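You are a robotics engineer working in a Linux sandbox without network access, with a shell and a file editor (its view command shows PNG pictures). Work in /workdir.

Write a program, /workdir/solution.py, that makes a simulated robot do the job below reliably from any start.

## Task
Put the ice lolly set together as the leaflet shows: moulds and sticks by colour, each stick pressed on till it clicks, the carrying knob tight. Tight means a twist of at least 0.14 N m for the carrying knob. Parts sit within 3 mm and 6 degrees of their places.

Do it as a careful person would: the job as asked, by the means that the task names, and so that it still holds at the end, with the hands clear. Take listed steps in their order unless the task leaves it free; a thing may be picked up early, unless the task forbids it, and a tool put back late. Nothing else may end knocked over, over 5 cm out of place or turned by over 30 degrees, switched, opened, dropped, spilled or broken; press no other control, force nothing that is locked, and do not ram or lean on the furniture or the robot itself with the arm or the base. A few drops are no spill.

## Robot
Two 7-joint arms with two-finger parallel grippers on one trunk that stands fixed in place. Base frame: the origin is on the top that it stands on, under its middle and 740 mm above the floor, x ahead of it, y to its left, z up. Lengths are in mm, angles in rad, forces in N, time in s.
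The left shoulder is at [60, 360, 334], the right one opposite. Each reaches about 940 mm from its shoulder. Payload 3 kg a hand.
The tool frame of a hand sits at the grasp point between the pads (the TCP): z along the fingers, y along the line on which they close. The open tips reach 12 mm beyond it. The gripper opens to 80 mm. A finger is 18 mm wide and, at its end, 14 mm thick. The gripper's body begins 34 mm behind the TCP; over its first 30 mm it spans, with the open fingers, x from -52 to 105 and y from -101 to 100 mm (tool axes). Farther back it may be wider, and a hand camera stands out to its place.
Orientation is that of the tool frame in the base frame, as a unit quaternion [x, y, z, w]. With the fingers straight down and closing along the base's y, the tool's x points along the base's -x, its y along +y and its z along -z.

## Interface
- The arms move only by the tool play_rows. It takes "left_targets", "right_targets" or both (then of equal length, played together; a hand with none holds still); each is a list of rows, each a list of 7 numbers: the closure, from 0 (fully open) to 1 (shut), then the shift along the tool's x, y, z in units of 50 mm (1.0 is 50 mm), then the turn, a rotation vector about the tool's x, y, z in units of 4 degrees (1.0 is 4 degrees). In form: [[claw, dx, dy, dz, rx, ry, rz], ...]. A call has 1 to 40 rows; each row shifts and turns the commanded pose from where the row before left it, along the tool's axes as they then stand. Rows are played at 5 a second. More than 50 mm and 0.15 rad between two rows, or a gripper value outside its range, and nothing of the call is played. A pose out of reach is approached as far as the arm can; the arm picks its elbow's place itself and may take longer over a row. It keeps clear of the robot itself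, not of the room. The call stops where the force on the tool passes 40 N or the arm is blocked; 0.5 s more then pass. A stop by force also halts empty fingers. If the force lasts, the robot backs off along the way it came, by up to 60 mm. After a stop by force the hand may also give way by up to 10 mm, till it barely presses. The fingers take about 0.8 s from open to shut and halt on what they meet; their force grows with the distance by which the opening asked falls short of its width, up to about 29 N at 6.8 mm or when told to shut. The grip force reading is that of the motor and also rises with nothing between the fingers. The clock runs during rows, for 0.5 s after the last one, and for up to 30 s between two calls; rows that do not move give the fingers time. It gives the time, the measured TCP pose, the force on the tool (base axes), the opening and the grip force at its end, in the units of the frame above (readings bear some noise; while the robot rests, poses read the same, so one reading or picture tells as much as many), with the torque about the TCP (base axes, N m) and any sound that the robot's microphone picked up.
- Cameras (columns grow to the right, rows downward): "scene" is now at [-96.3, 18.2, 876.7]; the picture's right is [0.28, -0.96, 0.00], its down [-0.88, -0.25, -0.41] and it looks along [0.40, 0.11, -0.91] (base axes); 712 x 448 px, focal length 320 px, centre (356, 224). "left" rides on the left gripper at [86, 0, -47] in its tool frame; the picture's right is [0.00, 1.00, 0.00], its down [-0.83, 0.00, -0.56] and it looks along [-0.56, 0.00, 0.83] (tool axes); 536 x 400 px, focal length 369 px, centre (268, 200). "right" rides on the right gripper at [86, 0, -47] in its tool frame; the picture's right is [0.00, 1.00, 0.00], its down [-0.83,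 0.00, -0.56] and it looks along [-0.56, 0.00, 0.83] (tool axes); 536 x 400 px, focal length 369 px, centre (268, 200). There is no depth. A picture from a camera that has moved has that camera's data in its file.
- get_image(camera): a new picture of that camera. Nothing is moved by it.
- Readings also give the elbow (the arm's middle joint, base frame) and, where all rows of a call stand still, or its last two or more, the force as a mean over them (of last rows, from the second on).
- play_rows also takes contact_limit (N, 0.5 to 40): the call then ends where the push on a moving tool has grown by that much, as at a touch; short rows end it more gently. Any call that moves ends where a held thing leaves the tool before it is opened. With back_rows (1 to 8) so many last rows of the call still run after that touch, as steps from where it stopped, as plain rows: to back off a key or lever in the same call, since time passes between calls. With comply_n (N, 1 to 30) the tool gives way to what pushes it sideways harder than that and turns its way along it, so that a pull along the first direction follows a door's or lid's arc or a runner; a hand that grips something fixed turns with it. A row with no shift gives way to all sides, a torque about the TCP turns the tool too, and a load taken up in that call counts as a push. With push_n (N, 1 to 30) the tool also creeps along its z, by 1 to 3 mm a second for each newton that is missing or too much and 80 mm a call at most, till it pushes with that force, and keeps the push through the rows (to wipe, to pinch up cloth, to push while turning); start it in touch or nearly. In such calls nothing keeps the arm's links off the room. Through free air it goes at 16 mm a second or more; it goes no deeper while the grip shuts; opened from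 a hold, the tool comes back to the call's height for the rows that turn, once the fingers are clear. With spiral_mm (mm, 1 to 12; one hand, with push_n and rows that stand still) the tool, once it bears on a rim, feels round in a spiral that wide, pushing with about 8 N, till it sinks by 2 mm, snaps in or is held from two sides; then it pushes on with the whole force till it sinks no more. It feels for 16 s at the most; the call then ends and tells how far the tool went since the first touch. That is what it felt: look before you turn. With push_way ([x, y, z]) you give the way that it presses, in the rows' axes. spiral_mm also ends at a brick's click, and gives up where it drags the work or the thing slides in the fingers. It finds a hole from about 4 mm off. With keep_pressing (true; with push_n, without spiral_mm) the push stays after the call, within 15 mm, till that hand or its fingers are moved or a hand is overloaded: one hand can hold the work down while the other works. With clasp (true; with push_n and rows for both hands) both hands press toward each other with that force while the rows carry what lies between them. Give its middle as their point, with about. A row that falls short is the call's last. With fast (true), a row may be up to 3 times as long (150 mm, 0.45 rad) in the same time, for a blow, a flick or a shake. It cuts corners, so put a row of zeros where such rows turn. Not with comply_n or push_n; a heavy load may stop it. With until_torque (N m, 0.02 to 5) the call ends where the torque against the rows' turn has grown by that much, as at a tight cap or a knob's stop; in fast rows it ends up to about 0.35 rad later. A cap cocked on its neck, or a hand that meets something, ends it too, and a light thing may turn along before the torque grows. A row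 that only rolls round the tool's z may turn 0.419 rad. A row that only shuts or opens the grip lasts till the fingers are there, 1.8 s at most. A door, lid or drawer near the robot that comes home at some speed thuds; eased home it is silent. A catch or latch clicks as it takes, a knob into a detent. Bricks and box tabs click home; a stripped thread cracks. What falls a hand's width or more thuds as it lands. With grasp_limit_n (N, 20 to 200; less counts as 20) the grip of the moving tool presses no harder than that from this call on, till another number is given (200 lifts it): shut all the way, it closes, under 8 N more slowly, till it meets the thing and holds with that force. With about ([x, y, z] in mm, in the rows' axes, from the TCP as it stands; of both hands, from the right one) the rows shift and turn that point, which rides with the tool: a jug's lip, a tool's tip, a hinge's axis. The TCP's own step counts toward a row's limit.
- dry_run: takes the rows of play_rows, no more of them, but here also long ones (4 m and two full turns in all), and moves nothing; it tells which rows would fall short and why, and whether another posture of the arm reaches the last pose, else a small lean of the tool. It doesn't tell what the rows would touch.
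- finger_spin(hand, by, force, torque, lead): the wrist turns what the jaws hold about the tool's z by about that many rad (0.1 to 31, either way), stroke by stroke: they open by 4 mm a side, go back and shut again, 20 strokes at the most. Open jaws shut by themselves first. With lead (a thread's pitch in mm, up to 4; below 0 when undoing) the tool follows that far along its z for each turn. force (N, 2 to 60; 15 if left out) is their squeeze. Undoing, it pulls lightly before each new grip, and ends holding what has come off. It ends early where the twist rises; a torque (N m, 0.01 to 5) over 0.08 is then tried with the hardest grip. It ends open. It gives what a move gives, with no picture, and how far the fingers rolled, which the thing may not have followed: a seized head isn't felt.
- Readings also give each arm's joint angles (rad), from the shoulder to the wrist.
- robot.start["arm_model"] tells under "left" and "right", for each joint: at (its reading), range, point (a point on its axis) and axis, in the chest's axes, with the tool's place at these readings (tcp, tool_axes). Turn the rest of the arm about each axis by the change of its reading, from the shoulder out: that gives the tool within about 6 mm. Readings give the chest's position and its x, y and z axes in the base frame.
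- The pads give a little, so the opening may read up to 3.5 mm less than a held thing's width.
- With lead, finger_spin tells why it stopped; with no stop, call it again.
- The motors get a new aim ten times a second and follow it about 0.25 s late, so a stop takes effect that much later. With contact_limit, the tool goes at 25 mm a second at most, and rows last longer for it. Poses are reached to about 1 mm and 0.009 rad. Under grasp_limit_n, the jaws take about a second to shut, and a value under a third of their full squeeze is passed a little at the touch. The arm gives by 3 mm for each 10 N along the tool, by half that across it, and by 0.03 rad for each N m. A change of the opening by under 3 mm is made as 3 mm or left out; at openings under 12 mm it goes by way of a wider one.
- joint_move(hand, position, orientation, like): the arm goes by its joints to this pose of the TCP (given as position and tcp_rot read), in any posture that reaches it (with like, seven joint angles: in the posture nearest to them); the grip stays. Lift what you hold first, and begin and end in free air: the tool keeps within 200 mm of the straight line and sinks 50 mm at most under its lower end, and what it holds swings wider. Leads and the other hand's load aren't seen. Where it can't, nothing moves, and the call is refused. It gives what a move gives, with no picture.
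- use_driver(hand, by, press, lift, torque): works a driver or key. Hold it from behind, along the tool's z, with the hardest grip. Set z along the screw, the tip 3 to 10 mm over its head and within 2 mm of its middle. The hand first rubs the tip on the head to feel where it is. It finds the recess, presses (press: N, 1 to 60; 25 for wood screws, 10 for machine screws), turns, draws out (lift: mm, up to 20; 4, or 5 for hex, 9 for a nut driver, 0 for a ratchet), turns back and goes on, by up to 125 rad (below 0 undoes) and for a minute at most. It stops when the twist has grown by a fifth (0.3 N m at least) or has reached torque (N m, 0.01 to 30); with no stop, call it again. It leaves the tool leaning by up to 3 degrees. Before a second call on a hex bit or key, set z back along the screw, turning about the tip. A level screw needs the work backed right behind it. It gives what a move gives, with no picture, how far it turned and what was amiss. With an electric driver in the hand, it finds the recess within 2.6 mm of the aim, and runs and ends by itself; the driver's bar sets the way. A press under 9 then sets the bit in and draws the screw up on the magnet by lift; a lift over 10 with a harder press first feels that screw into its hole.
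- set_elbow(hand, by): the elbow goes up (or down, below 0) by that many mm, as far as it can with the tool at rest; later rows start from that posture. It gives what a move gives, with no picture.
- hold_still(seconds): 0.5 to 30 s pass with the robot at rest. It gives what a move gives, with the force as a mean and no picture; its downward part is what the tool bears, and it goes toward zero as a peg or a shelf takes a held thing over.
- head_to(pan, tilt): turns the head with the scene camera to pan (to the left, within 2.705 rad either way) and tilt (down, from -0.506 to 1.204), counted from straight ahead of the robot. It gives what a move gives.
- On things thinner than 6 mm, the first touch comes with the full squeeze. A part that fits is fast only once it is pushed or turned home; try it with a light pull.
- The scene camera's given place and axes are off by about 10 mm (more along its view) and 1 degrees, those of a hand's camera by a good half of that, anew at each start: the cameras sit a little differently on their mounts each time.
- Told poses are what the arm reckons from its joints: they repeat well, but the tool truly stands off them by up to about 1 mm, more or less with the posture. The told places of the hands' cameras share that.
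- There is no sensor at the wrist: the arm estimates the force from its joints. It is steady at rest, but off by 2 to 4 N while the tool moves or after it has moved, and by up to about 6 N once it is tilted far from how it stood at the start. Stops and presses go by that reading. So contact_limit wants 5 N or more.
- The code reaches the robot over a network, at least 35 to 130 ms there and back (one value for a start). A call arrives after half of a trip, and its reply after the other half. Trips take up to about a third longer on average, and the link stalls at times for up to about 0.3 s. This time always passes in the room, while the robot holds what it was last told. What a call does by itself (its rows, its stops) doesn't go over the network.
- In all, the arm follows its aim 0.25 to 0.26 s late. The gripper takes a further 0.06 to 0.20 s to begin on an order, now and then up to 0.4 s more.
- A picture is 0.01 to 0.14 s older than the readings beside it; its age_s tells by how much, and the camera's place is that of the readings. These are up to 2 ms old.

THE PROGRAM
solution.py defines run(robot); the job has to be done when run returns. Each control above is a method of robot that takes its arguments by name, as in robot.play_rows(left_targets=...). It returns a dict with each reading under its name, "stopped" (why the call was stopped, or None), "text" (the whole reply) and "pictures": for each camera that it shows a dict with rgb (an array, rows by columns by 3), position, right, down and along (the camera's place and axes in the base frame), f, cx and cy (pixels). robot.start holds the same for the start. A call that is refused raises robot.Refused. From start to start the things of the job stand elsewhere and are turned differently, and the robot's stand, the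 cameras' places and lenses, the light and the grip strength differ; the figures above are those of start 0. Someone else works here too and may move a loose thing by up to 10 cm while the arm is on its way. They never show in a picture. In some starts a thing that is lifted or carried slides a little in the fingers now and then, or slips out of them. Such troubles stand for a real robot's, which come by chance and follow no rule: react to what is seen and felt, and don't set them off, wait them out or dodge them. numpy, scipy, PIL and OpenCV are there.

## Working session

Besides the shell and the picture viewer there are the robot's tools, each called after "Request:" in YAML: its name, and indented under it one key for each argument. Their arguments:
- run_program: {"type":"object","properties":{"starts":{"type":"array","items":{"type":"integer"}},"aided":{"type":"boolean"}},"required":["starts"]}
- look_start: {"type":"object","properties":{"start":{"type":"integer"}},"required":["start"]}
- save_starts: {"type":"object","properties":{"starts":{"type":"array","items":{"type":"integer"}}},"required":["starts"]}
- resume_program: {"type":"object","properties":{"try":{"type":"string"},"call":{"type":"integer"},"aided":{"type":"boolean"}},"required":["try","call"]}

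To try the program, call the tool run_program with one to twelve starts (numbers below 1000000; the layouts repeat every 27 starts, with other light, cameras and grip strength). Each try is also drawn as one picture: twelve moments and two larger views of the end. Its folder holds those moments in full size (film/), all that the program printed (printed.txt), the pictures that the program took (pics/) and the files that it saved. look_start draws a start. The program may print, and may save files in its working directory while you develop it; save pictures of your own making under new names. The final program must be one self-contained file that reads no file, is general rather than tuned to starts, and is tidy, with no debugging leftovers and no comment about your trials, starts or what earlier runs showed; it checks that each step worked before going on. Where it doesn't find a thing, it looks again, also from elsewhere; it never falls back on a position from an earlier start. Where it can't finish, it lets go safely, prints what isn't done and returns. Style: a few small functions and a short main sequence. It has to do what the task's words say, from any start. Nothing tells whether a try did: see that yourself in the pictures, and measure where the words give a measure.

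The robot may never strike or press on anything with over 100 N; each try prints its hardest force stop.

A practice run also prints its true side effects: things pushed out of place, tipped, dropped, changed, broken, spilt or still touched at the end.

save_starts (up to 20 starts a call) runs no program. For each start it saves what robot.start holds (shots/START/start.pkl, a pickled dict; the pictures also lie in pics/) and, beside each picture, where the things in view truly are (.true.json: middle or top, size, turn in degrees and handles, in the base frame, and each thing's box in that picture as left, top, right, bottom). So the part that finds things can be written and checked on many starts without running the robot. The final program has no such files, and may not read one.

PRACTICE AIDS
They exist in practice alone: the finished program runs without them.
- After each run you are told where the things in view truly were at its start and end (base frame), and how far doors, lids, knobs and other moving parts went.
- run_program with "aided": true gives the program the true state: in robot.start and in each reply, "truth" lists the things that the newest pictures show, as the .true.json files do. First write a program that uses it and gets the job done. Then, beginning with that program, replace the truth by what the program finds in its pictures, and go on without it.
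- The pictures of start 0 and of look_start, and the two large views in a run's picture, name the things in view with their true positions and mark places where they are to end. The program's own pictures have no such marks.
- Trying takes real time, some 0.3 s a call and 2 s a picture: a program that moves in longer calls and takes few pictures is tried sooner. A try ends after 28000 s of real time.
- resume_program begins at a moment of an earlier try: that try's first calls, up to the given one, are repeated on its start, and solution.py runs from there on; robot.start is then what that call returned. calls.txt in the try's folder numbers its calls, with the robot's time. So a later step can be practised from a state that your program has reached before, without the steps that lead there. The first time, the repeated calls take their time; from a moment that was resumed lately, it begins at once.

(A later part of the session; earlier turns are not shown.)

View /workdir/v/final_close_049.png

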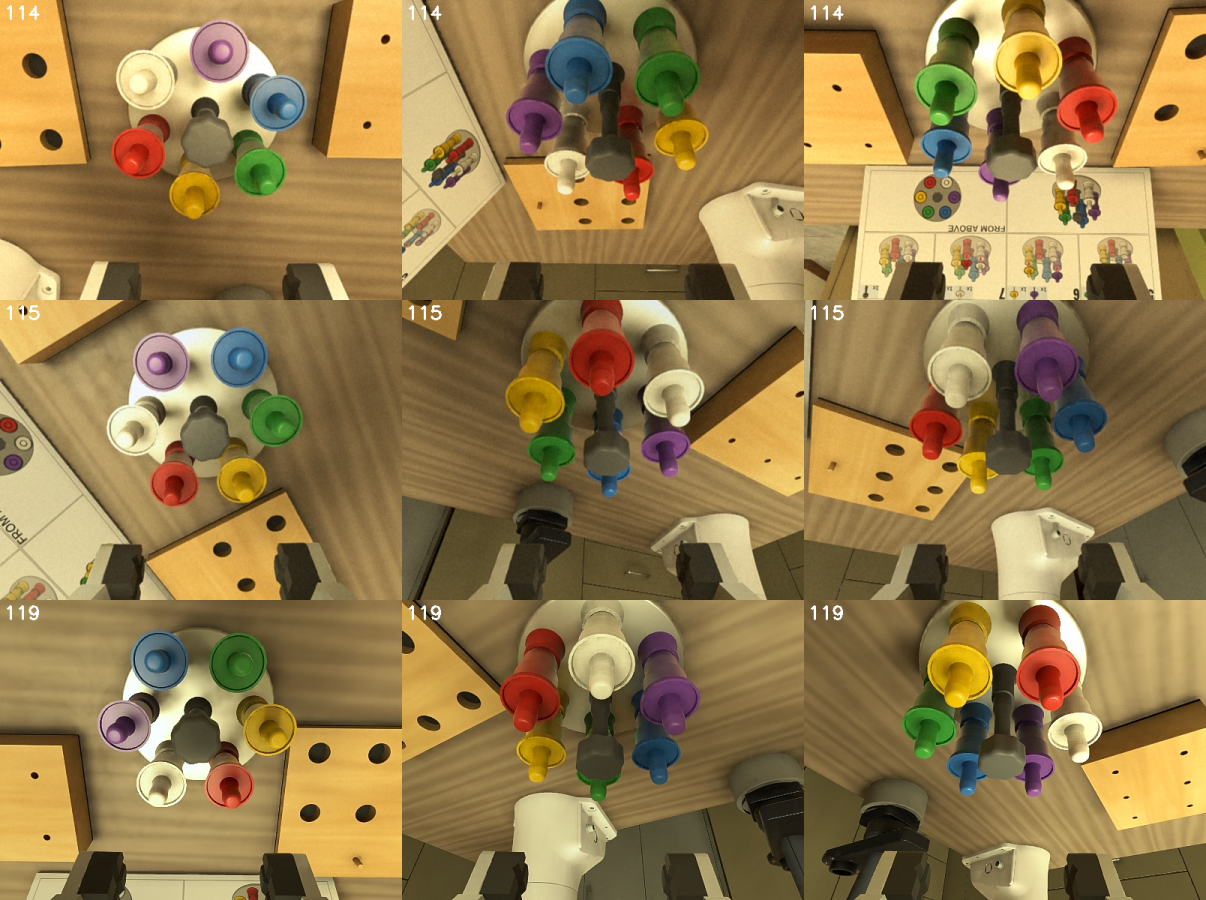

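View /workdir/v/sheet114.png

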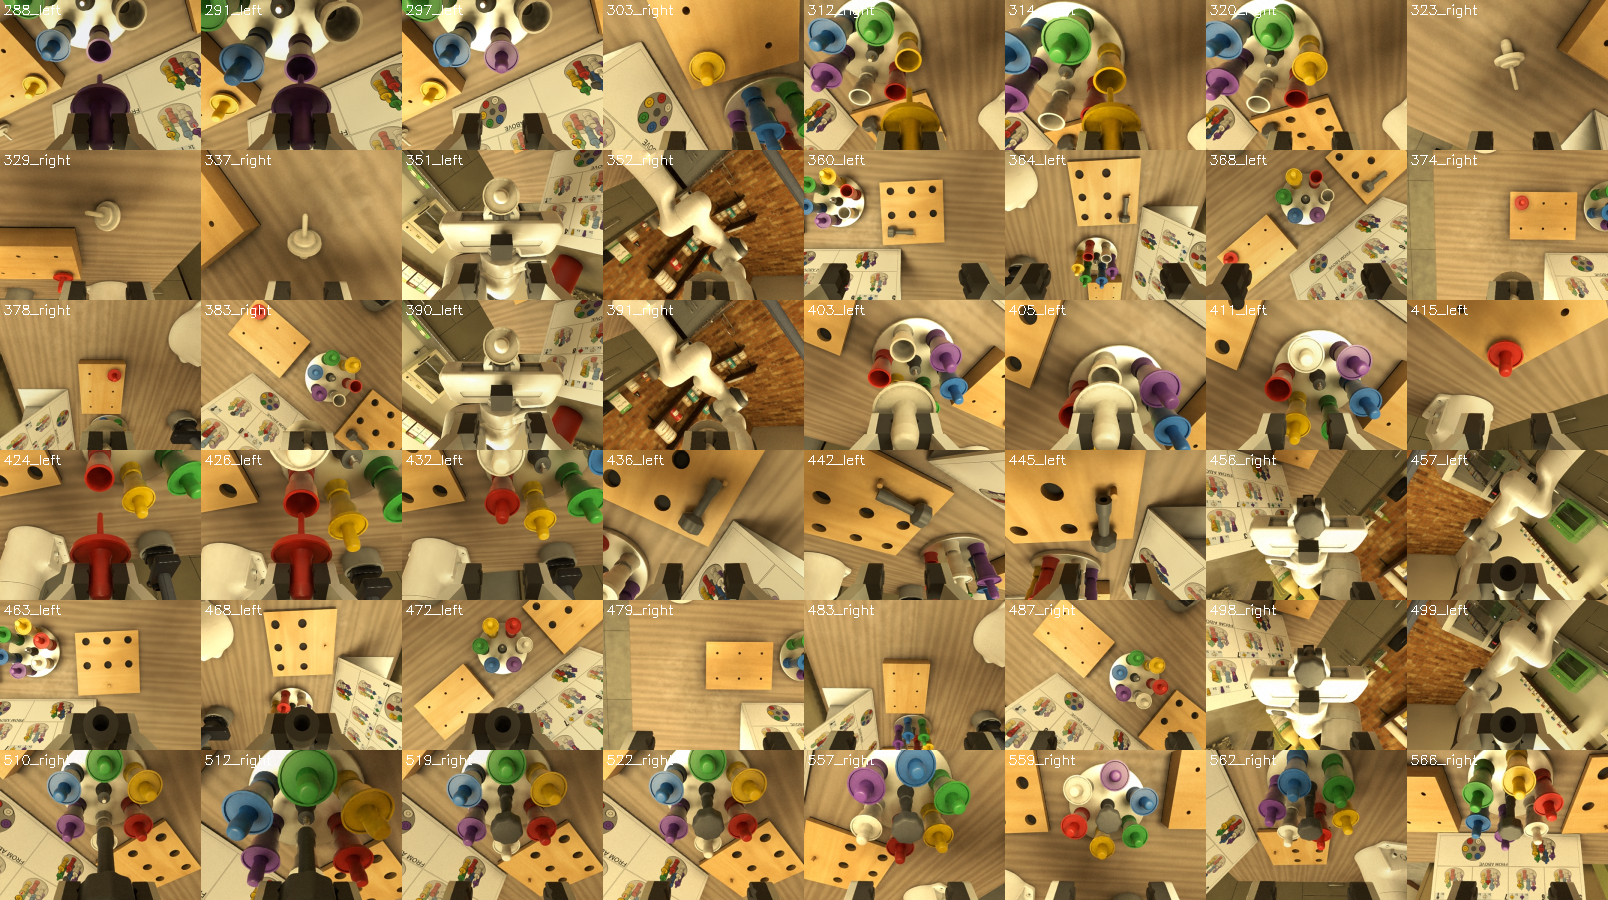

